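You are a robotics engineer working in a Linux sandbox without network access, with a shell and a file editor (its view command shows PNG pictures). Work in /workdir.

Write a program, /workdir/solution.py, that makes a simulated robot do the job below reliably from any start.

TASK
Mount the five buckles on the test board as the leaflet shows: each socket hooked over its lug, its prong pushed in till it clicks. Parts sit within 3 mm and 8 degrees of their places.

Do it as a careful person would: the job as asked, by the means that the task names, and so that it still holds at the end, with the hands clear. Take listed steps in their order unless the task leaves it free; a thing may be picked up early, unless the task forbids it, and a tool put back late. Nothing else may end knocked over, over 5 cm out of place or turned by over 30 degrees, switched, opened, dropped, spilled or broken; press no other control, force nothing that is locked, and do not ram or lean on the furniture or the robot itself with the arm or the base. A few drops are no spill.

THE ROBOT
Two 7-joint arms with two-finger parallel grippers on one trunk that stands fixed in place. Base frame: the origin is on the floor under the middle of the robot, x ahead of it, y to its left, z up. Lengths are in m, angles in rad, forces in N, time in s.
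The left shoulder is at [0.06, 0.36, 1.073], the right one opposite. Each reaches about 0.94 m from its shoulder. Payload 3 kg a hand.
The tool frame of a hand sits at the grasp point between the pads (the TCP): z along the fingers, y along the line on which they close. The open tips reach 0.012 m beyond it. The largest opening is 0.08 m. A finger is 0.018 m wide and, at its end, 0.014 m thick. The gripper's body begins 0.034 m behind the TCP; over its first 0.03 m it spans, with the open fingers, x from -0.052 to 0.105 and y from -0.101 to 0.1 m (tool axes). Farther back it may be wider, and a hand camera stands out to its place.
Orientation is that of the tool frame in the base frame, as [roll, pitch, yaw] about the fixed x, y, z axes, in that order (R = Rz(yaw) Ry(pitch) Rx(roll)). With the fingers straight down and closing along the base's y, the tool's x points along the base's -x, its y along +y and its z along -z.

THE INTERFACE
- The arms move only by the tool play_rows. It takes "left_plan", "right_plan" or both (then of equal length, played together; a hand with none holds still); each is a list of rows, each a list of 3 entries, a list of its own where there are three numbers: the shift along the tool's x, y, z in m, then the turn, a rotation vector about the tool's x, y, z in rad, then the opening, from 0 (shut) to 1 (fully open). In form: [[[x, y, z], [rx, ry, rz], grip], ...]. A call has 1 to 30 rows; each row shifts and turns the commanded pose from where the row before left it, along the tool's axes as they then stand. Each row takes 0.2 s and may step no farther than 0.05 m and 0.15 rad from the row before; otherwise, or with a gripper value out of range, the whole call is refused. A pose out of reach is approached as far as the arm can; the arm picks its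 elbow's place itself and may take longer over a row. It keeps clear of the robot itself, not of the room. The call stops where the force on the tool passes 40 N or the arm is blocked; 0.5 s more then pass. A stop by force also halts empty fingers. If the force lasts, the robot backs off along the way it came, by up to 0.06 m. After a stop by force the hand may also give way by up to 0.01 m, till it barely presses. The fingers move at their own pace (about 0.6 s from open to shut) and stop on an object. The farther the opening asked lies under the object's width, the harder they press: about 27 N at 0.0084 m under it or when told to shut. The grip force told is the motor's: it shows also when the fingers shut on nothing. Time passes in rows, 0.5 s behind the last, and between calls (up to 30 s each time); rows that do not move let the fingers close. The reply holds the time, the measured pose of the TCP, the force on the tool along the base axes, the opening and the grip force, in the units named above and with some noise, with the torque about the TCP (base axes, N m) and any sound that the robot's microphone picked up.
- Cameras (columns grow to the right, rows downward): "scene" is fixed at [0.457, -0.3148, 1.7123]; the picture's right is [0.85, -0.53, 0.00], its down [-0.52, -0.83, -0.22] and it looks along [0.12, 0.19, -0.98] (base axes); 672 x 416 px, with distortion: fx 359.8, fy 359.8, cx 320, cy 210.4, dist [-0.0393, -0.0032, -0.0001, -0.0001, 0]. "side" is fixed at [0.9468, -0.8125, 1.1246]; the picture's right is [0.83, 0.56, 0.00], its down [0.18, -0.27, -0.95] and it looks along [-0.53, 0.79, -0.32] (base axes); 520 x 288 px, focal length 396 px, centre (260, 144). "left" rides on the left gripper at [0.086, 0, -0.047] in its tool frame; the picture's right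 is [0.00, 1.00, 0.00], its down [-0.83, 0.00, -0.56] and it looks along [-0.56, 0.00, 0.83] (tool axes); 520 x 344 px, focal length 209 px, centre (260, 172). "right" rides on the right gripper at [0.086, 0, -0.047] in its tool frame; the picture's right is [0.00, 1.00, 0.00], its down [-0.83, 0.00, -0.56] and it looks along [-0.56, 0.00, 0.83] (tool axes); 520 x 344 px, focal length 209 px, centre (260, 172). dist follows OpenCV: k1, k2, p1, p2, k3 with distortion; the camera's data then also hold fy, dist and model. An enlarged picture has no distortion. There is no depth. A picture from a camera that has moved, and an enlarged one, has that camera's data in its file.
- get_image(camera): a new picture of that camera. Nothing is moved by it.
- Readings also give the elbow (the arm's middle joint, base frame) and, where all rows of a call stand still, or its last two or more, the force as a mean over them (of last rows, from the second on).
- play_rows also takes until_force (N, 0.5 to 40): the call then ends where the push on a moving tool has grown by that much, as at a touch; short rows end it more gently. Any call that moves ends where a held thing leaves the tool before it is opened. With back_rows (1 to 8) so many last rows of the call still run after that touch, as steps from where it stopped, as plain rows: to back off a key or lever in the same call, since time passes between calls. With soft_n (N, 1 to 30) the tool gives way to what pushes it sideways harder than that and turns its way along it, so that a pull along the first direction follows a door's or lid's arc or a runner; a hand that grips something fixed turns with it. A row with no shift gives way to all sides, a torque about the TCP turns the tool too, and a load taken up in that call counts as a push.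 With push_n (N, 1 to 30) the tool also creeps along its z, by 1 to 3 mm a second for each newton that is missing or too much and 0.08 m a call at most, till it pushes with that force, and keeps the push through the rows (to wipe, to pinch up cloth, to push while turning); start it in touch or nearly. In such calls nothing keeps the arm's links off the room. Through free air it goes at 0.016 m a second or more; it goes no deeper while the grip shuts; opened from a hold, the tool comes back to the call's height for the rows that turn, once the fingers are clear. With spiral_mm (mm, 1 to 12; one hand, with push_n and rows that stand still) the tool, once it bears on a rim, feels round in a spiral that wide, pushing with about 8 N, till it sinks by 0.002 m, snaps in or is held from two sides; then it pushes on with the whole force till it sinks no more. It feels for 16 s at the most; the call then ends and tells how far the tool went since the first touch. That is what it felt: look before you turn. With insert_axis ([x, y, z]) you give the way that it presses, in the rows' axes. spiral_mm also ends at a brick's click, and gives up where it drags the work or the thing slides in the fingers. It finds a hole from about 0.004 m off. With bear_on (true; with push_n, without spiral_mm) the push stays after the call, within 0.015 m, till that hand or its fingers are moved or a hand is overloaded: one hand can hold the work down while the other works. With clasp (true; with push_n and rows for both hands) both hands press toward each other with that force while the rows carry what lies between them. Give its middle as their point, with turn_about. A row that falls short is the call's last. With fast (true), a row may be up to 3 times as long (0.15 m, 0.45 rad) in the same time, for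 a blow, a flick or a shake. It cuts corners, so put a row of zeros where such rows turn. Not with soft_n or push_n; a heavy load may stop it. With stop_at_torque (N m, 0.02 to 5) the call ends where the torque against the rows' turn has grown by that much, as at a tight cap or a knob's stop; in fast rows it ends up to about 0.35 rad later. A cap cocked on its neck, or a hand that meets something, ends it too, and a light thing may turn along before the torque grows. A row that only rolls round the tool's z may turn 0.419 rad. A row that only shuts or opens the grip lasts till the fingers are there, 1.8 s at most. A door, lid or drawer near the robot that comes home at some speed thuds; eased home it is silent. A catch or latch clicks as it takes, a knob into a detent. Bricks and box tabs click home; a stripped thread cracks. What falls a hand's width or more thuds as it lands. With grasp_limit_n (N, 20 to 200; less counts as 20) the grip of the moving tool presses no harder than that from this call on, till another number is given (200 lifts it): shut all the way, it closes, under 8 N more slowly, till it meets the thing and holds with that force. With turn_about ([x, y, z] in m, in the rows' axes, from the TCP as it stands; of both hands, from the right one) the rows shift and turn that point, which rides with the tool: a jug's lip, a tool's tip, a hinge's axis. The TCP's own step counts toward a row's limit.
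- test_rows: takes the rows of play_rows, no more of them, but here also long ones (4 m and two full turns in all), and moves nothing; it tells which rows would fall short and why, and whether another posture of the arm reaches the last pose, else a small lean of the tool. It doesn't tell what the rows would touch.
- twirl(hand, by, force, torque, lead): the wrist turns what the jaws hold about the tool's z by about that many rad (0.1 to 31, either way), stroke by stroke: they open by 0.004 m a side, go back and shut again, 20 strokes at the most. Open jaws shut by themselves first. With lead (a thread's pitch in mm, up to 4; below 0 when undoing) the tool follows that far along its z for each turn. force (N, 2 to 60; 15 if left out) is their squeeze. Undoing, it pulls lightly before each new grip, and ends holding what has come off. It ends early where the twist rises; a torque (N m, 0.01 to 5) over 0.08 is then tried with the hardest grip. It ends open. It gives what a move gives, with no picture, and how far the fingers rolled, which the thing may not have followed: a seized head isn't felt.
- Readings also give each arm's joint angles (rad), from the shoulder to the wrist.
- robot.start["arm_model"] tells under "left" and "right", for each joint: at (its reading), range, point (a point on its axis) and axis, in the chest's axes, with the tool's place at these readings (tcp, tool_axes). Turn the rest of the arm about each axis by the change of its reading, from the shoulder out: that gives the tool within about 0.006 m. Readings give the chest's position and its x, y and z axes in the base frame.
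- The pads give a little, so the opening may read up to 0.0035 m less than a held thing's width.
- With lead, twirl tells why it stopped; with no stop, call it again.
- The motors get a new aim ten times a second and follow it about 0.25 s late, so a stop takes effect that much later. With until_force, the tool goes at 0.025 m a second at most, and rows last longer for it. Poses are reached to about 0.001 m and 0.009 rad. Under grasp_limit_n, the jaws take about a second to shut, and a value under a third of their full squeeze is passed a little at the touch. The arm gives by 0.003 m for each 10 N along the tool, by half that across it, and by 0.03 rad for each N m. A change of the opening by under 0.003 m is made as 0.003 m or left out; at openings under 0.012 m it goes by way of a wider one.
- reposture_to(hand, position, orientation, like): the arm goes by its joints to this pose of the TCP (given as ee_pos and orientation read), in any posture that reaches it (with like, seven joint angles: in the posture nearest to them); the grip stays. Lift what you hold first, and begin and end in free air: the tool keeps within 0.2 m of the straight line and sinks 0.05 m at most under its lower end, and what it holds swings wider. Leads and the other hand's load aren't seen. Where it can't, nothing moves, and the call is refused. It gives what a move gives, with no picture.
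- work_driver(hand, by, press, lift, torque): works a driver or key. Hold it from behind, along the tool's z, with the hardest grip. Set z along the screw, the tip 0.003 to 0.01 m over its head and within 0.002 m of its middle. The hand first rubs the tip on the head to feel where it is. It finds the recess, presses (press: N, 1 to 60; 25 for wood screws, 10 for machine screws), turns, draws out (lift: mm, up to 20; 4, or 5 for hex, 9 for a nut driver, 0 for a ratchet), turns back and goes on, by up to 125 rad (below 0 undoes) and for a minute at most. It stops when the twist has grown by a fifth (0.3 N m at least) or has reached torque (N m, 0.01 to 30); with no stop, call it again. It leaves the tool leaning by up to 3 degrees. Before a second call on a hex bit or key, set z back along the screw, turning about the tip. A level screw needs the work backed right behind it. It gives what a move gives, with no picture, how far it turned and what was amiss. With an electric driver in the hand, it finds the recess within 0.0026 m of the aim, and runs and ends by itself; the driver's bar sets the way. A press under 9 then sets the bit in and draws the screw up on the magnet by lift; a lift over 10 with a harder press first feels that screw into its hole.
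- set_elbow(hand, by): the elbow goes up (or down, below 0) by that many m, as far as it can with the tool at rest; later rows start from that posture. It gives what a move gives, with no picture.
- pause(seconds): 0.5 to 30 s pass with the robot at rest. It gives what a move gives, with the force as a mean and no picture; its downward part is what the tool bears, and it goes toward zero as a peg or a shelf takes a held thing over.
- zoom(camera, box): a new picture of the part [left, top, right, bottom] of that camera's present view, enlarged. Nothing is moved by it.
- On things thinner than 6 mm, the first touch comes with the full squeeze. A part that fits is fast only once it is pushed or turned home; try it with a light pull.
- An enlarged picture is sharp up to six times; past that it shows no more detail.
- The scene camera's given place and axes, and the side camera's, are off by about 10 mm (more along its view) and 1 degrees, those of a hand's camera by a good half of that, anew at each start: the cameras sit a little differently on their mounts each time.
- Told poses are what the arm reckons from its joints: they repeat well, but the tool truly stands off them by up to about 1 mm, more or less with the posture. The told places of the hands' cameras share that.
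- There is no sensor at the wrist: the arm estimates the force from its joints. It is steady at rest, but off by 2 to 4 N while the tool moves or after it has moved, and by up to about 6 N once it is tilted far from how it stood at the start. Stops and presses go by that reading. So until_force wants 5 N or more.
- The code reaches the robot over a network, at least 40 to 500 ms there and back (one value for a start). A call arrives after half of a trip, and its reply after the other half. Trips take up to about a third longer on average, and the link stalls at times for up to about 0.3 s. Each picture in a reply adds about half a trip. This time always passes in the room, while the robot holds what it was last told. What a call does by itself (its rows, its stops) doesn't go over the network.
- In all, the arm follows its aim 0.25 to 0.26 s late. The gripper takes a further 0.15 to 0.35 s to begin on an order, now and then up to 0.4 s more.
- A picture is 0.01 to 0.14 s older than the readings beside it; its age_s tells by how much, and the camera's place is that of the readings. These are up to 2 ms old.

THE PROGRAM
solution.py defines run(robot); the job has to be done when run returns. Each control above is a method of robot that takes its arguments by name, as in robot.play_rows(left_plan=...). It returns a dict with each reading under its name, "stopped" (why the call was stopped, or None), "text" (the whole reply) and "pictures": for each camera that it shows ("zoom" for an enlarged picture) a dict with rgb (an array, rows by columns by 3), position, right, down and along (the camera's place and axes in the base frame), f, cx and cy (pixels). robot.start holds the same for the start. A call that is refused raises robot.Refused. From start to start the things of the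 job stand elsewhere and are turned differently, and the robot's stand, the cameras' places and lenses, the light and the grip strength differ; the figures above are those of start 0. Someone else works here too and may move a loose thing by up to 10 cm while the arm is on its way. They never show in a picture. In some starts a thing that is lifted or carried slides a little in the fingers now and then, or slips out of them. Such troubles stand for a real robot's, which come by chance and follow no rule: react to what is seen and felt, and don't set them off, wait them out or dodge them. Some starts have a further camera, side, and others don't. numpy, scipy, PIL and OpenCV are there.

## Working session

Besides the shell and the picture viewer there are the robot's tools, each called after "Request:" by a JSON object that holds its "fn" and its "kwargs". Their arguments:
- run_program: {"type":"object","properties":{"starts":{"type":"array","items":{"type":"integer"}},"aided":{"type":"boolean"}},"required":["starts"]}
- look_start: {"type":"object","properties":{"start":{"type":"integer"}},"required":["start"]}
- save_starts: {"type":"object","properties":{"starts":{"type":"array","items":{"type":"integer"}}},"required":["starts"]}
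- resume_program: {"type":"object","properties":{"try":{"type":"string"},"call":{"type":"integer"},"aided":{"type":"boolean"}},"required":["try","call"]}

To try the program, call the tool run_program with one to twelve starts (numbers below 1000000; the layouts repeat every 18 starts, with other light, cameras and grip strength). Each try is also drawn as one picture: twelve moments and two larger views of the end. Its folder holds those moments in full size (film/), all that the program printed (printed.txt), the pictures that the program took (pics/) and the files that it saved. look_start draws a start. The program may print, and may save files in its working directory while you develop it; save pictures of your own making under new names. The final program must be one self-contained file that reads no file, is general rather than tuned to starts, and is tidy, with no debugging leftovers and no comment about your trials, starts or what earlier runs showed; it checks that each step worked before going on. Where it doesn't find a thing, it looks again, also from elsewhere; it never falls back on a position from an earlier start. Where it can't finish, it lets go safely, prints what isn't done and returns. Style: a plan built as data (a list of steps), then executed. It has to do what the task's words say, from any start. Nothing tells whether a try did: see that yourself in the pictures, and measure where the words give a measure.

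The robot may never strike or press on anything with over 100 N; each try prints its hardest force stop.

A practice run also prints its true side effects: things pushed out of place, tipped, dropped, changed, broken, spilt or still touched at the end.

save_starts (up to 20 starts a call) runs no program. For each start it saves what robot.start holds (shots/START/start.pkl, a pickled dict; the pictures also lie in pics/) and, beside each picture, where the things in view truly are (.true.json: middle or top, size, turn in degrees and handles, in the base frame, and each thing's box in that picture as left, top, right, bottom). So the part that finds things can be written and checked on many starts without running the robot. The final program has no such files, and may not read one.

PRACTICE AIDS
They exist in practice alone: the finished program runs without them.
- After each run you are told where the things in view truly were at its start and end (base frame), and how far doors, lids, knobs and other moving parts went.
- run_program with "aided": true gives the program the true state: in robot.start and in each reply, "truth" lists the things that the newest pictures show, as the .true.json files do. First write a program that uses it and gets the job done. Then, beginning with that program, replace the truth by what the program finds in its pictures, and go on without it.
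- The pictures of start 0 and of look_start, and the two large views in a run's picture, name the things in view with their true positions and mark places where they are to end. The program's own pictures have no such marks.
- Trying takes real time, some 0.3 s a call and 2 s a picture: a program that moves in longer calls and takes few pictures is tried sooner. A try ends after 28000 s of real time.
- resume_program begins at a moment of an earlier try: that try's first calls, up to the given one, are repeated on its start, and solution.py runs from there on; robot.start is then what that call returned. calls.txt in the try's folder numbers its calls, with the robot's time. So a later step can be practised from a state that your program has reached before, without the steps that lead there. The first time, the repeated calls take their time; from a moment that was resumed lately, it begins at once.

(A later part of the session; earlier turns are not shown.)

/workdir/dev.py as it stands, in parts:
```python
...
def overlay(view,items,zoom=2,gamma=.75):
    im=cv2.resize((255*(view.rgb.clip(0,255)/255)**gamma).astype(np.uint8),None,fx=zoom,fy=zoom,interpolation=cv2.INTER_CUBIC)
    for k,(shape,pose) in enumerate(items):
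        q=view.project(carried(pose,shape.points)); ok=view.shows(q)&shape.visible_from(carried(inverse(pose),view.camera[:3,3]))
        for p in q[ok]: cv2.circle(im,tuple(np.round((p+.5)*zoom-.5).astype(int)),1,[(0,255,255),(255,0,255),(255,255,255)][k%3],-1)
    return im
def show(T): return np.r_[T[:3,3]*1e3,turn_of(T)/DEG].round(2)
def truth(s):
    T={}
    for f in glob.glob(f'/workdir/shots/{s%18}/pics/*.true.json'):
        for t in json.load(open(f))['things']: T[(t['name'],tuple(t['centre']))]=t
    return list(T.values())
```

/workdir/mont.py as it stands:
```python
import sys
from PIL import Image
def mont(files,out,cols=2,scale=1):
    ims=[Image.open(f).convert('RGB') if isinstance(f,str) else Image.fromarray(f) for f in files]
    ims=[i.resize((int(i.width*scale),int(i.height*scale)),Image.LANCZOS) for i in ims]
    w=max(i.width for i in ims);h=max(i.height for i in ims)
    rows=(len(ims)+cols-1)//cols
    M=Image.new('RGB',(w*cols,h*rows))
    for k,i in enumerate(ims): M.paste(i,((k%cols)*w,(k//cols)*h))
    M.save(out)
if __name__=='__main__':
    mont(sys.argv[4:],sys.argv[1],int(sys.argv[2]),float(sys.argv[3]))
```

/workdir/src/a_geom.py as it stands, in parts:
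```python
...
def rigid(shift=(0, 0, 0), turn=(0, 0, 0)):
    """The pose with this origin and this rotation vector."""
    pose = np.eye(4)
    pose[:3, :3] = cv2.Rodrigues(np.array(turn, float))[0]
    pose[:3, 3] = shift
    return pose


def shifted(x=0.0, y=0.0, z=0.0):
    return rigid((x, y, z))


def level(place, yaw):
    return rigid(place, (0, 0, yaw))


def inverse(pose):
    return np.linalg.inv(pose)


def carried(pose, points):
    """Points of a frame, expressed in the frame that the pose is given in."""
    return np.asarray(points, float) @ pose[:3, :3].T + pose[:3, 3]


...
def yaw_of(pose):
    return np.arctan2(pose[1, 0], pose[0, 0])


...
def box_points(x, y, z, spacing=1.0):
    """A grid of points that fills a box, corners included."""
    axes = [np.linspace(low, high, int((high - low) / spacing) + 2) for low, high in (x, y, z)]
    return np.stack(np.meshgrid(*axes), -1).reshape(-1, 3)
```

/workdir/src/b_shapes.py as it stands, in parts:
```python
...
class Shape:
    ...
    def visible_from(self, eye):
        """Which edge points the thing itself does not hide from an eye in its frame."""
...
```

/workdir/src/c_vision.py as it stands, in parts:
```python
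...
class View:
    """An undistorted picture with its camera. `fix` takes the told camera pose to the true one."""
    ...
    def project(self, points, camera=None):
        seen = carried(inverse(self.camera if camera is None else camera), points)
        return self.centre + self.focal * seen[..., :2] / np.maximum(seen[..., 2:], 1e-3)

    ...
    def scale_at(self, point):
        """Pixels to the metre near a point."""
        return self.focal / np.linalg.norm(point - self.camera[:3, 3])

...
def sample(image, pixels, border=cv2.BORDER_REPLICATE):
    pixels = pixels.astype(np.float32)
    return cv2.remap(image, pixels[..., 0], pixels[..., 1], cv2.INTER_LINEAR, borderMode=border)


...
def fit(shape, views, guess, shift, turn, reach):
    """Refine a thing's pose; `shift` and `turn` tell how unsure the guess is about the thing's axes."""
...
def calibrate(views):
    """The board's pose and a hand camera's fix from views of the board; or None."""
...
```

```bash
cd /workdir && cat src/c_vision.py dev.py t1.py lib0.py solution.py
```

```text
# ---------------------------------------------------------------------------
# Pictures
# ---------------------------------------------------------------------------

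Fit = namedtuple("Fit", "pose support")


class View:
    """An undistorted picture with its camera. `fix` takes the told camera pose to the true one."""

    def __init__(self, picture, fix=np.eye(4)):
        self.rgb = np.asarray(picture["rgb"], np.float32)
        self.size = np.array(self.rgb.shape[1::-1])
        self.focal = picture["f"]
        self.centre = np.array([picture["cx"], picture["cy"]]) - 0.5
        axes = np.column_stack([picture["right"], picture["down"], picture["along"]])
        self.told = rigid(picture["position"], Rotation.from_matrix(axes).as_rotvec())
        self.camera = self.told @ fix
        self.hidden = np.zeros(self.rgb.shape[:2], np.uint8)

    def project(self, points, camera=None):
        seen = carried(inverse(self.camera if camera is None else camera), points)
        return self.centre + self.focal * seen[..., :2] / np.maximum(seen[..., 2:], 1e-3)

    def on_plane(self, pixels, height):
        """Where the rays through these pixels meet the level plane at this height."""
        flat = (np.atleast_2d(pixels) - self.centre) / self.focal
        rays = np.column_stack([flat, np.ones(len(flat))]) @ self.camera[:3, :3].T
        eye = self.camera[:3, 3]
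        return eye + rays * ((height - eye[2]) / np.minimum(rays[:, 2:], -1e-3))

    def scale_at(self, point):
        """Pixels to the metre near a point."""
        return self.focal / np.linalg.norm(point - self.camera[:3, 3])

    def hide(self, points):
        """Leave out the part of the picture that a thing with these corners covers."""
        hull = cv2.convexHull(np.round(self.project(points).clip(-1e4, 1e4)).astype(np.int32))
        cv2.fillConvexPoly(self.hidden, hull, 1)

    def shows(self, pixels, border=3):
        inside = ((pixels > border) & (pixels < self.size - 1 - border)).all(-1)
        cells = np.round(pixels.clip(0, self.size - 1)).astype(int)
        return inside & (self.hidden[cells[..., 1], cells[..., 0]] == 0)


def sample(image, pixels, border=cv2.BORDER_REPLICATE):
    pixels = pixels.astype(np.float32)
    return cv2.remap(image, pixels[..., 0], pixels[..., 1], cv2.INTER_LINEAR, borderMode=border)


def find_edges(view, pixels, normals, reach):
    """Offset and strength of the best colour edge within `reach` pixels along each normal."""
    step = max(0.4, reach / 20)
    blur = max(0.9, reach / 8)
    offsets = np.arange(-np.ceil((reach + 2 * blur) / step), np.ceil((reach + 2 * blur) / step) + 1) * step
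    lines = pixels[:, None] + offsets[:, None] * normals[:, None]
    along = normals[:, None, ::-1] * [1, -1]
    profiles = sum(sample(view.rgb, lines + k * along) for k in range(-2, 3)) / 5
    slopes = np.linalg.norm(gaussian_filter1d(profiles, blur / step, axis=1, order=1, mode="nearest"), axis=-1)
    before, here, after = slopes[:, :-2], slopes[:, 1:-1], slopes[:, 2:]
    offsets = offsets[1:-1]
    peaks = (here > before) & (here >= after) & (abs(offsets) <= reach)
    best = np.arange(len(pixels)), np.argmax(peaks * np.sqrt(here) * np.exp(-(offsets / reach) ** 2), axis=1)
    bend = np.minimum(before[best] - 2 * here[best] + after[best], -1e-6)
    nudge = (0.5 * (before[best] - after[best]) / bend).clip(-0.5, 0.5)
    return offsets[best[1]] + nudge * step, peaks[best] * here[best] * 2.5 * blur / step


def match_edges(view, shape, pose, camera, reach):
    """Pair the visible edge points of a shape with edges in the picture."""
    points = carried(pose, shape.points)
    pixels = view.project(points, camera)
    chosen = np.flatnonzero(view.shows(pixels) & shape.visible_from(carried(inverse(pose), camera[:3, 3])))
    if not len(chosen):
        return shape.points[chosen], pixels[chosen], pixels[chosen], np.zeros(0)
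    pixels = pixels[chosen]
    ahead = view.project(points[chosen] + 0.1 * MM * shape.tangents[chosen] @ pose[:3, :3].T, camera) - pixels
    normals = ahead[:, ::-1] * [1, -1] / np.linalg.norm(ahead, axis=1, keepdims=True).clip(1e-9)
    offsets, strengths = find_edges(view, pixels, normals, reach)
    weights = ((strengths - 4) / 16).clip(0, 1)
    return shape.points[chosen], pixels + offsets[:, None] * normals, normals, weights


def align(shape, views, place, spread, reach):
    """Find the numbers that lay a shape's edges on those in the pictures.

    `place` turns the numbers into the shape's pose and one camera pose for each view,
    `spread` tells how far each number is likely to be from zero, and `reach` how far off
    an edge may be at first. Also gives the share of the edges that were then found.
    """
    spread = np.array(spread, float)
    numbers = np.zeros(len(spread))
    pose, _ = place(numbers)
    scales = [view.scale_at(carried(pose, shape.middle)) for view in views]
    widest = max(scales) * reach
    for shrink in [0.7 ** k for k in range(30) if widest * 0.7 ** k > 2] + [0, 0]:
        pose, cameras = place(numbers)
        reaches = [max(2.0, scale * reach * shrink) for scale in scales]
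        matches = [match_edges(view, shape, pose, camera, width)
                   for view, camera, width in zip(views, cameras, reaches)]
        weights = np.concatenate([match[3] for match in matches])

        def misses(trial):
            pose, cameras = place(trial)
            return np.concatenate([
                ((view.project(carried(pose, points), camera) - pixels) * normals).sum(1) / width
                for view, camera, width, (points, pixels, normals, _) in zip(views, cameras, reaches, matches)])

        miss = misses(numbers)
        slopes = np.array([(misses(numbers + 0.01 * step) - miss) / 0.01 for step in np.diag(spread)]).T
        change = np.zeros(len(spread))
        for softness in (0.7, 0.4, 0.3):
            weighted = slopes.T * weights / (1 + ((miss + slopes @ change) / softness) ** 2)
            change = -np.linalg.solve(weighted @ slopes + np.eye(len(spread)), weighted @ miss + numbers / spread)
        numbers = numbers + change * spread
    found = np.sqrt(weights) * (abs(misses(numbers)) < 0.6)
    return numbers, found.sum() / max(len(found), 40)


def fit(shape, views, guess, shift, turn, reach):
    """Refine a thing's pose; `shift` and `turn` tell how unsure the guess is about the thing's axes."""
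    pivot = rigid(shape.middle)

    def place(numbers):
        return guess @ pivot @ rigid(numbers[:3], numbers[3:]) @ inverse(pivot), [view.camera for view in views]

    numbers, support = align(shape, views, place, np.maximum([*shift, *turn], 1e-6), reach)
    return Fit(place(numbers)[0], support)


def chroma(rgb):
    """Redness and blueness as log ratios to green, and the log brightness."""
    logs = np.log(rgb + 8)
    return logs[..., 0] - logs[..., 1], logs[..., 2] - logs[..., 1], logs.mean(-1)


def colour_score(rgb, colour):
    """Above zero where a picture has one of the four bright colours."""
    red, blue, _ = chroma(rgb)
    if colour == "red":
        return np.minimum(red - 0.42, blue + 0.25)
    if colour == "yellow":
        return np.minimum(-blue - 0.68, 0.4 - red)
    if colour == "green":
        return np.minimum(-red - 0.24, -blue)
    return np.minimum(blue - 0.33, 0.02 - red)


def find_marks(view):
    """The board's pose from its row of colour marks, and the marks' pixels; or None."""
    colours = ("red", "yellow", "green", "blue")
    smooth = cv2.GaussianBlur(view.rgb, (0, 0), 0.7)
    eye = view.camera[:3, 3]
    blobs = {}
    for colour in colours:
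        _, _, stats, centres = cv2.connectedComponentsWithStats((colour_score(smooth, colour) > 0).astype(np.uint8))
        keep = 1 + np.flatnonzero(stats[1:, cv2.CC_STAT_AREA] >= 8)
        if not len(keep):
            return None
        spots, right, down = (view.on_plane(centres[keep] + step, eye[2] - 1) - eye for step in ((0, 0), (1, 0), (0, 1)))
        areas = stats[keep, cv2.CC_STAT_AREA] * abs(np.cross(right - spots, down - spots)[:, 2])
        blobs[colour] = spots, areas, centres[keep]
    best, least = None, 1.0
    span = (LUG_X["blue"] - LUG_X["red"]) * MM
    for first, last in itertools.product(blobs["red"][0], blobs["blue"][0]):
        drop = span / max(np.linalg.norm(last - first), 1e-6)
        if not 0.55 < eye[2] - drop < 0.95:
            continue
        cost, pixels = 0.0, []
        for colour in colours:
            spots, areas, centres = blobs[colour]
            due = first + (last - first) * (LUG_X[colour] - LUG_X["red"]) * MM / span
            area = (STRAP[colour] + 7) * (MARK_Y[1] - MARK_Y[0]) * MM ** 2
            costs = np.hypot(np.linalg.norm(spots - due, axis=1) * drop / (6 * MM),
                             np.log(areas.clip(1e-12) * drop ** 2 / area) / 0.8)
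            cost = max(cost, costs.min())
            pixels.append(centres[costs.argmin()])
        if cost < least:
            at_red = level(eye + first * drop, np.arctan2(*(last - first)[1::-1]))
            best, least = (at_red @ shifted(-LUG_X["red"] * MM, -np.mean(MARK_Y) * MM), np.array(pixels)), cost
    return best


def calibrate(views):
    """The board's pose and a hand camera's fix from views of the board; or None."""
    sightings = [(view, marks) for view in views if (marks := find_marks(view))]
    if len(sightings) < 3:
        return None
    marks = np.array([(x * MM, np.mean(MARK_Y) * MM, 0) for x in list(LUG_X.values())[:4]])
    spread = np.array([10 * MM] * 3 + [1 * DEG] * 3 + [30 * MM] * 3 + [5 * DEG])

    def unpack(numbers):
        return sightings[0][1][0] @ level(numbers[6:9], numbers[9]), rigid(numbers[:3], numbers[3:6])

    def misses(numbers):
        board, fix = unpack(numbers)
        return np.concatenate([(view.project(carried(board, marks), view.told @ fix) - pixels).ravel()
                               for view, (_, pixels) in sightings] + [0.5 * numbers / spread])

    rough = least_squares(misses, np.zeros(10), x_scale=spread, loss="soft_l1").x

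    def place(numbers):
        board, fix = unpack(rough + numbers)
        return board, [view.told @ fix for view in views]

    numbers, support = align(BOARD, views, place, spread, 6 * MM)
    return (*unpack(rough + numbers), support)


import glob,pickle,time,sys,json
exec(''.join(open(f).read() for f in sorted(glob.glob('/workdir/src/[a-y]_*.py'))))
from mont import mont
np.set_printoptions(precision=3,suppress=True,linewidth=200)
def overlay(view,items,zoom=2,gamma=.75):
    im=cv2.resize((255*(view.rgb.clip(0,255)/255)**gamma).astype(np.uint8),None,fx=zoom,fy=zoom,interpolation=cv2.INTER_CUBIC)
    for k,(shape,pose) in enumerate(items):
        q=view.project(carried(pose,shape.points)); ok=view.shows(q)&shape.visible_from(carried(inverse(pose),view.camera[:3,3]))
        for p in q[ok]: cv2.circle(im,tuple(np.round((p+.5)*zoom-.5).astype(int)),1,[(0,255,255),(255,0,255),(255,255,255)][k%3],-1)
    return im
def show(T): return np.r_[T[:3,3]*1e3,turn_of(T)/DEG].round(2)
def truth(s):
    T={}
    for f in glob.glob(f'/workdir/shots/{s%18}/pics/*.true.json'):
        for t in json.load(open(f))['things']: T[(t['name'],tuple(t['centre']))]=t
    return list(T.values())
from dev import *
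for s in range(18):
    st=pickle.load(open(f'shots/{s}/start.pkl','rb')); out=[]
    for cam in('scene','left','right'):
        m=find_marks(View(st['pictures'][cam])); out.append(None if m is None else show(m[0])[[0,1,2,5]].round().tolist())
    print(s,[t['centre'] for t in truth(s) if t['name']=='test board'],out)
S=pickle.load(open('runs/005_start0/shots.pkl','rb'))
for sel in(range(0,30,3),(0,3,18,24,27),(3,18,24,27),(0,3,6,9,18)):
    t=time.time();b,fix,sup=calibrate([View(S[i]) for i in sel]); print(show(b),show(fix),sup,time.time()-t)
import numpy as np, pickle
from scipy.spatial.transform import Rotation as Rot
def pose_of(r,h):
    return np.array(r[h+'_ee_pos']),Rot.from_euler('xyz',r[h+'_orientation']).as_matrix()
def down(phi,tilt=0,roll=0):
    # phi: heading in which the camera looks; tilt>0: the fingers point forward
    R0=np.diag([-1.,1,-1])
    return (Rot.from_euler('z',phi)*Rot.from_euler('y',-tilt)*Rot.from_euler('x',roll)).as_matrix()@R0
class Bot:
    def __init__(s,robot):
        s.r=robot; s.last=robot.start; s.grip={'left':1,'right':1}; s.shots=[]
    def rows(s,h,p,R,grip=None,step=0.04,turn=0.12):
        p0,R0=pose_of(s.last,h)
        w=Rot.from_matrix(R0.T@R).as_rotvec()
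        n=int(max(1,np.ceil(np.linalg.norm(p-p0)/step),np.ceil(np.linalg.norm(w)/turn)))
        g=s.grip[h] if grip is None else grip
        rows=[];Rc=R0
        for i in range(n):
            rows.append([(Rc.T@(p-p0)/n).tolist(),(w/n).tolist(),g]); Rc=Rc@Rot.from_rotvec(w/n).as_matrix()
        return rows
    def go(s,h,p,R,grip=None,step=0.04,turn=0.12,still=0,**kw):
        p=np.array(p,float)
        rows=s.rows(h,p,R,grip,step,turn)
        if grip is not None: s.grip[h]=grip
        rows+= [[[0,0,0],[0,0,0],s.grip[h]]]*still
        for i in range(0,len(rows),30):
            s.last=s.r.play_rows(**{h+'_plan':rows[i:i+30]},**kw)
        q,Q=pose_of(s.last,h)
        print('go',h,np.round(p,4),'err mm',np.round((q-p)*1e3,1),'deg',np.round(np.degrees(Rot.from_matrix(Q@R.T).as_rotvec()),2),'F',s.last[h+'_ft_force'],'open',s.last[h+'_opening'],s.last[h+'_gripper_force'],s.last['stopped'],'t',s.last['time'])
        return s.last
    def shot(s,cam,box=None,tag=''):
        r=s.r.get_image(camera=cam) if box is None else s.r.zoom(camera=cam,box=[int(b) for b in box])
        pic=dict(list(r['pictures'].values())[0]); pic['tag']=tag; pic['cam']=cam
        pic['state']={k:v for k,v in s.last.items() if k not in('pictures','text')}
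        pic['reply']={k:v for k,v in r.items() if k not in('pictures',)}
        s.shots.append(pic); return pic
    def zoom_at(s,h,P,times=6,tag=''):
        p,R=pose_of(s.last,h)
        c=R.T@(np.array(P)-p)-[0.086,0,-0.047]
        z=c@[-0.561,0,0.828]; u=260+208.8*c[1]/z; v=172+208.8*(c@[-0.828,0,-0.561])/z
        w,hh=260/times,172/times
        u=np.clip(u,w,520-w);v=np.clip(v,hh,344-hh)
        return s.shot(h,[u-w,v-hh,u+w,v+hh],tag)
    def save(s,name='shots.pkl'):
        pickle.dump(s.shots,open(name,'wb'))
def strip(r): return {k:v for k,v in r.items() if k not in('truth','pictures')}
def aim_cam(P,phi,elev_fwd,dist,tilt=0):
    """tool pose that puts the camera at dist from P, seeing it elev_fwd (rad) ahead of straight down"""
    R=down(phi,tilt); F=np.array([np.cos(phi),np.sin(phi),0])
    C=np.array(P)-dist*(np.sin(elev_fwd)*F-np.cos(elev_fwd)*np.array([0,0,1.]))
    return C-R@[0.086,0,-0.047],R
import numpy as np, pickle
from scipy.spatial.transform import Rotation as Rot
def pose_of(r,h):
    return np.array(r[h+'_ee_pos']),Rot.from_euler('xyz',r[h+'_orientation']).as_matrix()
def down(phi,tilt=0,roll=0):
    # phi: heading in which the camera looks; tilt>0: the fingers point forward
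    R0=np.diag([-1.,1,-1])
    return (Rot.from_euler('z',phi)*Rot.from_euler('y',-tilt)*Rot.from_euler('x',roll)).as_matrix()@R0
class Bot:
    def __init__(s,robot):
        s.r=robot; s.last=robot.start; s.grip={'left':1,'right':1}; s.shots=[]
    def rows(s,h,p,R,grip=None,step=0.04,turn=0.12):
        p0,R0=pose_of(s.last,h)
        w=Rot.from_matrix(R0.T@R).as_rotvec()
        n=int(max(1,np.ceil(np.linalg.norm(p-p0)/step),np.ceil(np.linalg.norm(w)/turn)))
        g=s.grip[h] if grip is None else grip
        rows=[];Rc=R0
        for i in range(n):
            rows.append([(Rc.T@(p-p0)/n).tolist(),(w/n).tolist(),g]); Rc=Rc@Rot.from_rotvec(w/n).as_matrix()
        return rows
    def go(s,h,p,R,grip=None,step=0.04,turn=0.12,still=0,**kw):
        p=np.array(p,float)
        rows=s.rows(h,p,R,grip,step,turn)
        if grip is not None: s.grip[h]=grip
        rows+= [[[0,0,0],[0,0,0],s.grip[h]]]*still
        for i in range(0,len(rows),30):
            s.last=s.r.play_rows(**{h+'_plan':rows[i:i+30]},**kw)
        q,Q=pose_of(s.last,h)
        print('go',h,np.round(p,4),'err mm',np.round((q-p)*1e3,1),'deg',np.round(np.degrees(Rot.from_matrix(Q@R.T).as_rotvec()),2),'F',s.last[h+'_ft_force'],'open',s.last[h+'_opening'],s.last[h+'_gripper_force'],s.last['stopped'],'t',s.last['time'])
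        return s.last
    def shot(s,cam,box=None,tag=''):
        r=s.r.get_image(camera=cam) if box is None else s.r.zoom(camera=cam,box=[int(b) for b in box])
        pic=dict(list(r['pictures'].values())[0]); pic['tag']=tag; pic['cam']=cam
        pic['state']={k:v for k,v in s.last.items() if k not in('pictures','text')}
        pic['reply']={k:v for k,v in r.items() if k not in('pictures',)}
        s.shots.append(pic); return pic
    def zoom_at(s,h,P,times=6,tag=''):
        p,R=pose_of(s.last,h)
        c=R.T@(np.array(P)-p)-[0.086,0,-0.047]
        z=c@[-0.561,0,0.828]; u=260+208.8*c[1]/z; v=172+208.8*(c@[-0.828,0,-0.561])/z
        w,hh=260/times,172/times
        u=np.clip(u,w,520-w);v=np.clip(v,hh,344-hh)
        return s.shot(h,[u-w,v-hh,u+w,v+hh],tag)
    def save(s,name='shots.pkl'):
        pickle.dump(s.shots,open(name,'wb'))
def strip(r): return {k:v for k,v in r.items() if k not in('truth','pictures')}
def aim_cam(P,phi,elev_fwd,dist,tilt=0):
    """tool pose that puts the camera at dist from P, seeing it elev_fwd (rad) ahead of straight down"""
    R=down(phi,tilt); F=np.array([np.cos(phi),np.sin(phi),0])
    C=np.array(P)-dist*(np.sin(elev_fwd)*F-np.cos(elev_fwd)*np.array([0,0,1.]))
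    return C-R@[0.086,0,-0.047],R
def run(robot):
    b=Bot(robot); h='right'; D=np.radians
    def rep(tag,r,p,R):
        q,Q=pose_of(r,h); print(tag,np.round(R.T@(q-p)*1e3,2),np.round(np.degrees(Rot.from_matrix(R.T@Q).as_rotvec()),2),r[h+'_ft_force'],r['time'])
    p=np.array([.58,-.07,.80]);R=down(D(45))
    b.go(h,p,R)
    for i in range(3): rep('pause',robot.pause(seconds=.5),p,R)
    for i in range(3): rep('zero',robot.play_rows(right_plan=[[[0,0,0],[0,0,0],1]]),p,R)
    for ax in range(3):
      for sg in(1,-1):
        for i in range(6):
            d=[0,0,0];d[ax]=sg*.0003
            rep('step %d %d'%(ax,sg),robot.play_rows(right_plan=[[d,[0,0,0],1]]),p,R)
    for i in range(4):
        for sg in(1,-1):
            rep('big',robot.play_rows(right_plan=[[[0,0,sg*.01],[0,0,0],1]]*3),p,R)
    for i in range(2):
        for sg in(1,-1):
            rep('slow',robot.play_rows(right_plan=[[[0,0,sg*.003],[0,0,0],1]]*10),p,R)
            rep('pause',robot.pause(seconds=.5),p,R)
    b.last=robot.pause(seconds=.5)
    # reach
    b.go(h,[.6,-.25,.85],down(0))
    def reach(phi,tilt,az):
        lo,hi=.7,.92
        for _ in range(8):
            m=(lo+hi)/2; P=np.array([.06+m*np.cos(az),-.36+m*np.sin(az),.735])
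            p0,R0=pose_of(b.last,h); rows=[]
            for k in range(1,7):
                pp=p0+(P-p0)*k/6; RR=down(phi*k/6,tilt*k/6); pc=p0+(P-p0)*(k-1)/6; Rc=down(phi*(k-1)/6,tilt*(k-1)/6)
                rows.append([(Rc.T@(pp-pc)).tolist(),Rot.from_matrix(Rc.T@RR).as_rotvec().tolist(),1])
            t=robot.test_rows(right_plan=rows)['text']
            if 'every' in t: lo=m
            else: hi=m; why=t
        print('reach',np.degrees([phi,tilt,az]).round(),round(lo,4),why[:200])
    for phi,tilt in((15,0),(15,10),(15,20),(45,10),(45,20),(195,-20),(195,-30),(195,-40),(220,-35),(235,-35),(250,-35),(-110,-35),(-135,-35)): reach(D(phi),D(tilt),D(15))
    # gripper shape
    for phi in(D(124),D(34)):
        b.go(h,[.62,-.32,.93],down(phi)); b.last=robot.pause(seconds=.5)
        b.shot('side',[170,40,350,190],'hand')
    b.go(h,[.62,-.32,.93],down(phi),grip=0.3,still=5);b.shot('side',[170,40,350,190],'hand');b.shot(h,[170,220,350,344],'f')
    b.go(h,[.62,-.32,.93],down(phi),grip=0,still=5);b.shot(h,[170,220,350,344],'f')
    b.save()
```

View /workdir/start0/pics/000_scene.png

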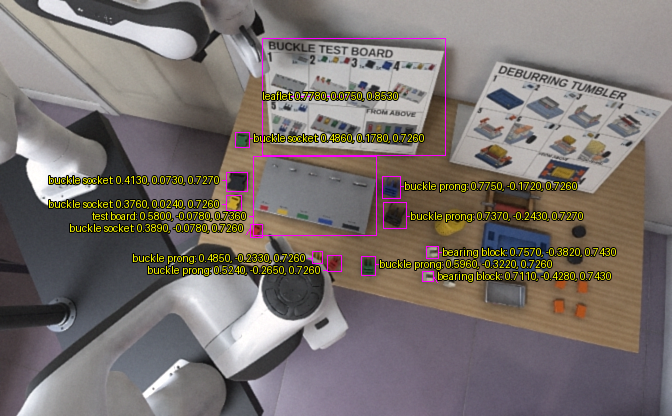

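```bash
cd /workdir && python3 -c "
from dev import *
for t in truth(0): print(t)
S=pickle.load(open('runs/005_start0/shots.pkl','rb'))
print([ (i,s['tag']) for i,s in enumerate(S)])
print(S[41]['rgb'].shape,S[41]['f'])
"; cat lay2.py | head -60; ls runs
```

```text
{'name': 'buckle socket', 'centre': [0.389, -0.078, 0.726], 'size': [0.023, 0.011, 0.032], 'yaw': -62.0, 'tilt': 90, 'foot_top_z': [0.72, 0.731]}
{'name': 'buckle socket', 'centre': [0.376, 0.024, 0.726], 'size': [0.028, 0.012, 0.036], 'yaw': -51.0, 'tilt': 90, 'foot_top_z': [0.72, 0.732]}
{'name': 'buckle socket', 'centre': [0.486, 0.178, 0.726], 'size': [0.033, 0.012, 0.039], 'yaw': -42.0, 'tilt': 90, 'foot_top_z': [0.72, 0.732], 'box': [215, 0, 253, 45]}
{'name': 'buckle socket', 'centre': [0.417, -0.171, 0.726], 'size': [0.04, 0.013, 0.043], 'yaw': -62.0, 'tilt': 90, 'foot_top_z': [0.72, 0.733]}
{'name': 'buckle socket', 'centre': [0.413, 0.073, 0.727], 'size': [0.048, 0.014, 0.048], 'yaw': -42.0, 'tilt': 90, 'foot_top_z': [0.72, 0.734]}
{'name': 'buckle prong', 'centre': [0.524, -0.265, 0.726], 'size': [0.023, 0.011, 0.041], 'yaw': -64.0, 'tilt': 90, 'foot_top_z': [0.72, 0.731]}
{'name': 'buckle prong', 'centre': [0.485, -0.233, 0.726], 'size': [0.028, 0.012, 0.044], 'yaw': -42.0, 'tilt': 90, 'foot_top_z': [0.72, 0.732]}
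{'name': 'buckle prong', 'centre': [0.596, -0.322, 0.726], 'size': [0.033, 0.012, 0.048], 'yaw': -35.0, 'tilt': 90, 'foot_top_z': [0.72, 0.732]}
{'name': 'buckle prong', 'centre': [0.775, -0.172, 0.726], 'size': [0.04, 0.013, 0.052], 'yaw': -49.0, 'tilt': 90, 'foot_top_z': [0.72, 0.733], 'box': [56, 179, 91, 204]}
{'name': 'buckle prong', 'centre': [0.737, -0.243, 0.727], 'size': [0.048, 0.014, 0.058], 'yaw': -57.0, 'tilt': 90, 'foot_top_z': [0.72, 0.734], 'box': [4, 160, 50, 192]}
{'name': 'leaflet', 'centre': [0.778, 0.075, 0.853], 'size': [0.42, 0.193, 0.265], 'yaw': -37.0, 'tilt': 0, 'foot_top_z': [0.72, 0.985], 'box': [116, 78, 307, 344]}
{'name': 'door lever', 'centre': [0.538, 0.554, 1.021], 'handles': [[0.461, 0.52, 1.022]], 'moves': 'turns', 'axis': [-0.71, -0.71, 0.0], 'pivot': [0.552, 0.512, 1.02], 'now': -0.0, 'shut_open': [0.0, 40.0]}
{'name': 'test board', 'centre': [0.58, -0.078, 0.736], 'size': [0.316, 0.16, 0.032], 'yaw': -45.0, 'tilt': 0, 'foot_top_z': [0.72, 0.752], 'box': [0, 0, 175, 185]}
{'name': 'bearing block', 'centre': [0.711, -0.428, 0.743], 'size': [0.016, 0.024, 0.046], 'yaw': -39.0, 'tilt': 0, 'foot_top_z': [0.72, 0.766]}
{'name': 'bearing block', 'centre': [0.757, -0.382, 0.743], 'size': [0.016, 0.024, 0.046], 'yaw': -31.0, 'tilt': 0, 'foot_top_z': [0.72, 0.766]}
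[(0, 'board'), (1, 'board'), (2, 'board'), (3, 'board'), (4, 'board'), (5, 'board'), (6, 'board'), (7, 'board'), (8, 'board'), (9, 'board'), (10, 'board'), (11, 'board'), (12, 'board'), (13, 'board'), (14, 'board'), (15, 'board'), (16, 'board'), (17, 'board'), (18, 'board'), (19, 'board'), (20, 'board'), (21, 'board'), (22, 'board'), (23, 'board'), (24, 'board'), (25, 'board'), (26, 'board'), (27, 'board'), (28, 'board'), (29, 'board'), (30, 'lug'), (31, 'lug'), (32, 'lug'), (33, 'lug'), (34, 'lug'), (35, 'lug'), (36, 'lug'), (37, 'lug'), (38, 'lug'), (39, 'lug'), (40, 'buckle prong0.023'), (41, 'buckle prong0.023'), (42, 'buckle prong0.023'), (43, 'buckle prong0.023'), (44, 'buckle prong0.028'), (45, 'buckle prong0.028'), (46, 'buckle prong0.028'), (47, 'buckle prong0.028'), (48, 'buckle prong0.033'), (49, 'buckle prong0.033'), (50, 'buckle prong0.033'), (51, 'buckle prong0.033'), (52, 'buckle prong0.04'), (53, 'buckle prong0.04'), (54, 'buckle prong0.04'), (55, 'buckle prong0.04'), (56, 'buckle prong0.048'), (57, 'buckle prong0.048'), (58, 'buckle prong0.048'), (59, 'buckle prong0.048'), (60, 'buckle socket0.023'), (61, 'buckle socket0.023'), (62, 'buckle socket0.023'), (63, 'buckle socket0.023'), (64, 'buckle socket0.028'), (65, 'buckle socket0.028'), (66, 'buckle socket0.028'), (67, 'buckle socket0.028'), (68, 'buckle socket0.033'), (69, 'buckle socket0.033'), (70, 'buckle socket0.033'), (71, 'buckle socket0.033'), (72, 'buckle socket0.04'), (73, 'buckle socket0.04'), (74, 'buckle socket0.04'), (75, 'buckle socket0.04'), (76, 'buckle socket0.048'), (77, 'buckle socket0.048'), (78, 'buckle socket0.048'), (79, 'buckle socket0.048')]
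(344, 520, 3) 733.0
import json,glob,pickle,numpy as np
SH={'L':np.array([.06,.36]),'R':np.array([.06,-.36])}
for s in range(18):
    T={}
    for f in glob.glob(f'shots/{s}/pics/*.true.json'):
        for t in json.load(open(f))['things']:
            T[(t['name'],tuple(t['centre']))]=t
    b=[t for t in T.values() if t['name']=='test board']
    def d(p): return '%.2f/%.2f'%(np.linalg.norm(np.array(p[:2])-SH['L']),np.linalg.norm(np.array(p[:2])-SH['R']))
    print('---',s, b[0]['centre'] if b else None)
    for n in('socket','prong'):
        print('   ',n,'  '.join(d(t['centre'])+'(%d)'%t['yaw'] for t in sorted(T.values(),key=lambda t:t.get('size',[0])) if t['name']=='buckle '+n))
    if b:
        b=b[0];a=np.radians(b['yaw']);R=np.array([[np.cos(a),-np.sin(a)],[np.sin(a),np.cos(a)]])
        print('    lugs  ','  '.join(d(b['centre'][:2]+R@[u,0.04]) for u in(-.132,-.078,-.019,.047,.12)))
        l=[t for t in T.values() if t['name']=='leaflet']
        if l: print('    leaflet',np.round(R.T@(np.array(l[0]['centre'][:2])-b['centre'][:2]),3),l[0]['yaw']-b['yaw'])
002_start0
003_start9
004_start0
005_start0
006_start0
```

```bash
cd /workdir && cat > t2.py <<'EOF'
from dev import *
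S=pickle.load(open('runs/005_start0/shots.pkl','rb'))
board,fix,sup=calibrate([View(S[i]) for i in range(0,30,3)])
print(show(board),show(fix))
T=truth(0)
W={'0.023':'red','0.028':'yellow','0.033':'green','0.04':'blue','0.048':'black'}
ims=[]
rng=np.random.default_rng(0)
for i in range(40,80):
    tag=S[i]['tag']; kind='prong' if 'prong' in tag else 'socket'; w=tag.split(kind)[1]
    part=PARTS[W[w],kind]
    t=[t for t in T if t['name']=='buckle '+kind and str(t['size'][0])==w][0]
    v=View(S[i],fix)
    res=[]
    for flip in(0,180):
        g=level([*t['centre'][:2],board[2,3]-.016],(t['yaw']+flip)*DEG)@shifted(0,-part.shape.middle[1])
        t0=time.time()
        f=fit(part.shape,[v],g@level([*rng.normal(0,1.5*MM,2),0],rng.normal(0,4*DEG)),[4*MM,4*MM,0],[0,0,10*DEG],4*MM)
        res.append(f)
    k=int(res[1].support>res[0].support); f=res[k]
    print(i,part.name,k,[round(r.support,2) for r in res],((carried(f.pose,part.shape.middle)-t['centre'])*1e3).round(2),round(yaw_of(f.pose)/DEG,2),t['yaw'],round(time.time()-t0,2))
    if i%4==1: ims.append(overlay(v,[(part.shape,f.pose)],1))
mont(ims,'tmp/o.png',4,0.9)
EOF
python3 t2.py; cat mont.py
```

```text
[578.46 -77.23 734.8    0.     0.   -44.98] [-5.08 -8.67 12.1  -0.18 -0.48  0.72]
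40 red prong 0 [np.float32(0.89), np.float32(0.15)] [-1.37  1.04 -1.78] -63.55 -64.0 0.05
41 red prong 0 [np.float32(0.54), np.float32(0.16)] [-0.76  0.69 -1.78] -65.25 -64.0 0.04
42 red prong 0 [np.float32(0.93), np.float32(0.17)] [-1.33  0.95 -1.78] -63.53 -64.0 0.04
43 red prong 0 [np.float32(0.45), np.float32(0.14)] [ 2.59  2.48 -1.78] -63.6 -64.0 0.04
44 yellow prong 0 [np.float32(0.91), np.float32(0.15)] [-0.9   0.48 -1.53] -41.91 -42.0 0.05
45 yellow prong 0 [np.float32(0.94), np.float32(0.12)] [-0.55  0.46 -1.53] -41.9 -42.0 0.05
46 yellow prong 0 [np.float32(0.94), np.float32(0.19)] [-0.24  0.33 -1.53] -41.87 -42.0 0.04
47 yellow prong 0 [np.float32(0.92), np.float32(0.14)] [-0.51 -0.04 -1.53] -41.85 -42.0 0.04
48 green prong 0 [np.float32(0.44), np.float32(0.15)] [ 2.38 -0.8  -1.29] -34.75 -35.0 0.05
49 green prong 0 [np.float32(0.88), np.float32(0.13)] [-0.69  1.64 -1.29] -34.54 -35.0 0.05
50 green prong 0 [np.float32(0.9), np.float32(0.14)] [-0.65  1.41 -1.29] -34.63 -35.0 0.05
51 green prong 0 [np.float32(0.87), np.float32(0.16)] [-0.73  1.77 -1.29] -34.45 -35.0 0.05
52 blue prong 0 [np.float32(0.96), np.float32(0.12)] [-0.98  0.54 -0.95] -49.1 -49.0 0.06
53 blue prong 0 [np.float32(0.42), np.float32(0.13)] [ 2.03  3.71 -0.95] -48.96 -49.0 0.06
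54 blue prong 0 [np.float32(0.94), np.float32(0.16)] [-0.83  1.06 -0.95] -49.1 -49.0 0.06
55 blue prong 0 [np.float32(0.48), np.float32(0.11)] [ 2.09  3.82 -0.95] -48.94 -49.0 0.06
56 black prong 0 [np.float32(0.9), np.float32(0.08)] [-1.36  0.28 -1.55] -57.35 -57.0 0.06
57 black prong 0 [np.float32(0.89), np.float32(0.13)] [-1.01  0.93 -1.55] -57.39 -57.0 0.07
58 black prong 0 [np.float32(0.82), np.float32(0.17)] [-1.12  0.84 -1.55] -57.26 -57.0 0.06
59 black prong 0 [np.float32(0.92), np.float32(0.18)] [-1.03  0.6  -1.55] -57.14 -57.0 0.07
60 red socket 0 [np.float32(0.89), np.float32(0.22)] [-1.7   0.84 -1.78] -61.59 -62.0 0.03
61 red socket 0 [np.float32(0.89), np.float32(0.49)] [-0.89  0.81 -1.78] -61.75 -62.0 0.02
62 red socket 0 [np.float32(0.81), np.float32(0.33)] [-1.23  0.7  -1.78] -61.56 -62.0 0.03
63 red socket 0 [np.float32(0.76), np.float32(0.24)] [-1.31  0.22 -1.78] -61.68 -62.0 0.03
64 yellow socket 0 [np.float32(0.98), np.float32(0.26)] [-1.86  0.28 -1.53] -51.02 -51.0 0.03
65 yellow socket 0 [np.float32(0.9), np.float32(0.37)] [-1.34  0.34 -1.53] -50.98 -51.0 0.03
66 yellow socket 0 [np.float32(0.92), np.float32(0.37)] [-1.48  0.1  -1.53] -51.02 -51.0 0.03
67 yellow socket 0 [np.float32(0.92), np.float32(0.32)] [-1.24 -0.1  -1.53] -50.87 -51.0 0.04
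68 green socket 0 [np.float32(0.93), np.float32(0.39)] [-0.69 -0.09 -1.29] -41.83 -42.0 0.03
69 green socket 0 [np.float32(0.94), np.float32(0.5)] [-0.68  0.07 -1.29] -41.86 -42.0 0.03
70 green socket 0 [np.float32(0.74), np.float32(0.38)] [-0.87  0.11 -1.29] -41.71 -42.0 0.04
71 green socket 0 [np.float32(0.76), np.float32(0.26)] [-0.53 -0.25 -1.29] -41.87 -42.0 0.04
72 blue socket 0 [np.float32(0.97), np.float32(0.41)] [-1.09  0.13 -0.95] -61.67 -62.0 0.04
73 blue socket 0 [np.float32(0.9), np.float32(0.51)] [-0.49  0.   -0.95] -61.64 -62.0 0.04
74 blue socket 0 [np.float32(0.83), np.float32(0.42)] [-0.73 -0.28 -0.95] -61.6 -62.0 0.04
75 blue socket 1 [np.float32(0.33), np.float32(0.36)] [-0.62 -0.51 -0.95] 118.27 -62.0 0.04
76 black socket 0 [np.float32(0.91), np.float32(0.3)] [-1.82  0.42 -1.55] -42.32 -42.0 0.05
77 black socket 0 [np.float32(0.83), np.float32(0.49)] [-1.58  0.23 -1.55] -42.46 -42.0 0.05
78 black socket 0 [np.float32(0.76), np.float32(0.25)] [-1.61 -0.19 -1.55] -42.24 -42.0 0.05
79 black socket 0 [np.float32(0.71), np.float32(0.14)] [-1.69 -0.04 -1.55] -42.29 -42.0 0.05
import sys
from PIL import Image
def mont(files,out,cols=2,scale=1):
    ims=[Image.open(f).convert('RGB') if isinstance(f,str) else Image.fromarray(f) for f in files]
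    ims=[i.resize((int(i.width*scale),int(i.height*scale)),Image.LANCZOS) for i in ims]
    w=max(i.width for i in ims);h=max(i.height for i in ims)
    rows=(len(ims)+cols-1)//cols
    M=Image.new('RGB',(w*cols,h*rows))
    for k,i in enumerate(ims): M.paste(i,((k%cols)*w,(k//cols)*h))
    M.save(out)
if __name__=='__main__':
    mont(sys.argv[4:],sys.argv[1],int(sys.argv[2]),float(sys.argv[3]))
```

```bash
cd /workdir && python3 - <<'EOF'
s=open('src/c_vision.py').read()
new='''def slide_onto(shape, view, guess, shift, turn):
    """The pose, slid and turned on its plane, at which a shape best meets the edges of a picture."""
    smooth = cv2.GaussianBlur(view.rgb, (0, 0), max(0.8, 0.3 * MM * view.scale_at(carried(guess, shape.middle))))
    across, down = (cv2.Sobel(smooth, -1, *order) for order in ((1, 0), (0, 1)))
    tensor = np.dstack([(across ** 2 - down ** 2).sum(-1), 2 * (across * down).sum(-1)])
    size = np.linalg.norm(tensor, axis=-1, keepdims=True)
    grain = tensor / (size + 3 * np.median(size) + 1e-6) * (view.hidden == 0)[..., None]
    seen = np.flatnonzero(shape.visible_from(carried(inverse(guess), view.camera[:3, 3])))
    seen = seen[::1 + len(seen) // 250]
    slides = box_points((-shift, shift), (-shift, shift), (0, 0), 0.7 * MM)[::2] @ guess[:3, :3].T
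    best, most = guess, -np.inf
    for yaw in np.linspace(-turn, turn, 1 + 2 * int(turn / (2.5 * DEG))) if turn > 2.5 * DEG else [0]:
        pose = guess @ rigid(shape.middle, (0, 0, yaw)) @ rigid(-shape.middle)
        points = carried(pose, shape.points[seen])
        ahead = view.project(points + 0.1 * MM * shape.tangents[seen] @ pose[:3, :3].T) - view.project(points)
        angles = 2 * np.arctan2(ahead[:, 0], -ahead[:, 1])
        found = sample(grain, view.project(points + slides[:, None]), cv2.BORDER_CONSTANT)
        scores = (found[..., 0] * np.cos(angles) + found[..., 1] * np.sin(angles)).sum(1)
        if scores.max() > most:
            best, most = rigid(slides[scores.argmax()]) @ pose, scores.max()
    return best


def fit_lying(shape, view, guess, shift, turn):
    """The pose of a thing that lies flat within `shift` and `turn` of a guess."""
    rough = slide_onto(shape, view, guess, shift, turn)
    return fit(shape, [view], rough, [2 * MM, 2 * MM, 0], [0, 0, 3 * DEG], 1.2 * MM)


def chroma(rgb):'''
s=s.replace('def chroma(rgb):',new)
open('src/c_vision.py','w').write(s)
s=open('t2.py').read()
s=s.replace("f=fit(part.shape,[v],g@level([*rng.normal(0,1.5*MM,2),0],rng.normal(0,4*DEG)),[4*MM,4*MM,0],[0,0,10*DEG],4*MM)","f=fit_lying(part.shape,v,g@level([*rng.uniform(-4*MM,4*MM,2),0],rng.uniform(-8,8)*DEG),8*MM,12*DEG)")
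s=s.replace("round(r.support,2)","round(float(r.support),2)")
open('t2.py','w').write(s)
EOF
python3 t2.py
```

```text
[578.46 -77.23 734.8    0.     0.   -44.98] [-5.08 -8.67 12.1  -0.18 -0.48  0.72]
40 red prong 0 [0.89, 0.16] [-1.37  1.04 -1.78] -63.55 -64.0 0.1
41 red prong 0 [0.91, 0.26] [-0.97  1.   -1.78] -63.59 -64.0 0.11
42 red prong 0 [0.93, 0.13] [-1.33  0.95 -1.78] -63.53 -64.0 0.09
43 red prong 0 [0.92, 0.25] [-1.15  0.61 -1.78] -63.51 -64.0 0.1
44 yellow prong 0 [0.91, 0.16] [-0.9   0.48 -1.53] -41.91 -42.0 0.09
45 yellow prong 0 [0.94, 0.13] [-0.55  0.46 -1.53] -41.9 -42.0 0.11
46 yellow prong 0 [0.94, 0.19] [-0.24  0.33 -1.53] -41.87 -42.0 0.12
47 yellow prong 0 [0.92, 0.22] [-0.51 -0.04 -1.53] -41.85 -42.0 0.11
48 green prong 0 [0.9, 0.16] [-0.96  1.51 -1.29] -34.54 -35.0 0.1
49 green prong 0 [0.88, 0.13] [-0.69  1.64 -1.29] -34.54 -35.0 0.11
50 green prong 0 [0.9, 0.24] [-0.65  1.41 -1.29] -34.62 -35.0 0.11
51 green prong 0 [0.88, 0.14] [-0.73  1.77 -1.29] -34.45 -35.0 0.11
52 blue prong 0 [0.96, 0.22] [-0.98  0.54 -0.95] -49.11 -49.0 0.14
53 blue prong 0 [0.93, 0.14] [-1.06  1.03 -0.95] -49.06 -49.0 0.12
54 blue prong 0 [0.94, 0.25] [-0.83  1.06 -0.95] -49.1 -49.0 0.16
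55 blue prong 0 [0.93, 0.13] [-1.02  1.08 -0.95] -48.97 -49.0 0.15
56 black prong 0 [0.9, 0.32] [-1.36  0.28 -1.55] -57.35 -57.0 0.15
57 black prong 0 [0.89, 0.16] [-1.01  0.93 -1.55] -57.39 -57.0 0.14
58 black prong 0 [0.82, 0.22] [-1.12  0.84 -1.55] -57.27 -57.0 0.13
59 black prong 0 [0.92, 0.26] [-1.03  0.6  -1.55] -57.14 -57.0 0.15
60 red socket 0 [0.89, 0.41] [-1.7   0.84 -1.78] -61.59 -62.0 0.14
61 red socket 0 [0.89, 0.49] [-0.88  0.82 -1.78] -61.72 -62.0 0.11
62 red socket 0 [0.81, 0.37] [-1.23  0.7  -1.78] -61.58 -62.0 0.07
63 red socket 0 [0.76, 0.28] [-1.31  0.22 -1.78] -61.67 -62.0 0.1
64 yellow socket 0 [0.98, 0.49] [-1.86  0.28 -1.53] -51.01 -51.0 0.08
65 yellow socket 0 [0.9, 0.51] [-1.34  0.34 -1.53] -50.98 -51.0 0.1
66 yellow socket 0 [0.92, 0.41] [-1.48  0.1  -1.53] -51.02 -51.0 0.09
67 yellow socket 0 [0.92, 0.39] [-1.24 -0.1  -1.53] -50.87 -51.0 0.11
68 green socket 0 [0.93, 0.57] [-0.69 -0.09 -1.29] -41.83 -42.0 0.1
69 green socket 0 [0.94, 0.55] [-0.69  0.07 -1.29] -41.86 -42.0 0.09
70 green socket 0 [0.74, 0.52] [-0.87  0.11 -1.29] -41.71 -42.0 0.08
71 green socket 0 [0.76, 0.42] [-0.52 -0.25 -1.29] -41.86 -42.0 0.12
72 blue socket 0 [0.97, 0.41] [-1.09  0.13 -0.95] -61.68 -62.0 0.11
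73 blue socket 0 [0.9, 0.49] [-0.49  0.   -0.95] -61.64 -62.0 0.11
74 blue socket 0 [0.83, 0.43] [-0.73 -0.28 -0.95] -61.59 -62.0 0.11
75 blue socket 0 [0.81, 0.39] [-0.61 -0.56 -0.95] -61.68 -62.0 0.11
76 black socket 0 [0.91, 0.42] [-1.82  0.42 -1.55] -42.32 -42.0 0.1
77 black socket 0 [0.83, 0.44] [-1.58  0.23 -1.55] -42.45 -42.0 0.11
78 black socket 0 [0.76, 0.36] [-1.6  -0.19 -1.55] -42.22 -42.0 0.11
79 black socket 0 [0.72, 0.31] [-1.69 -0.03 -1.55] -42.28 -42.0 0.11
```

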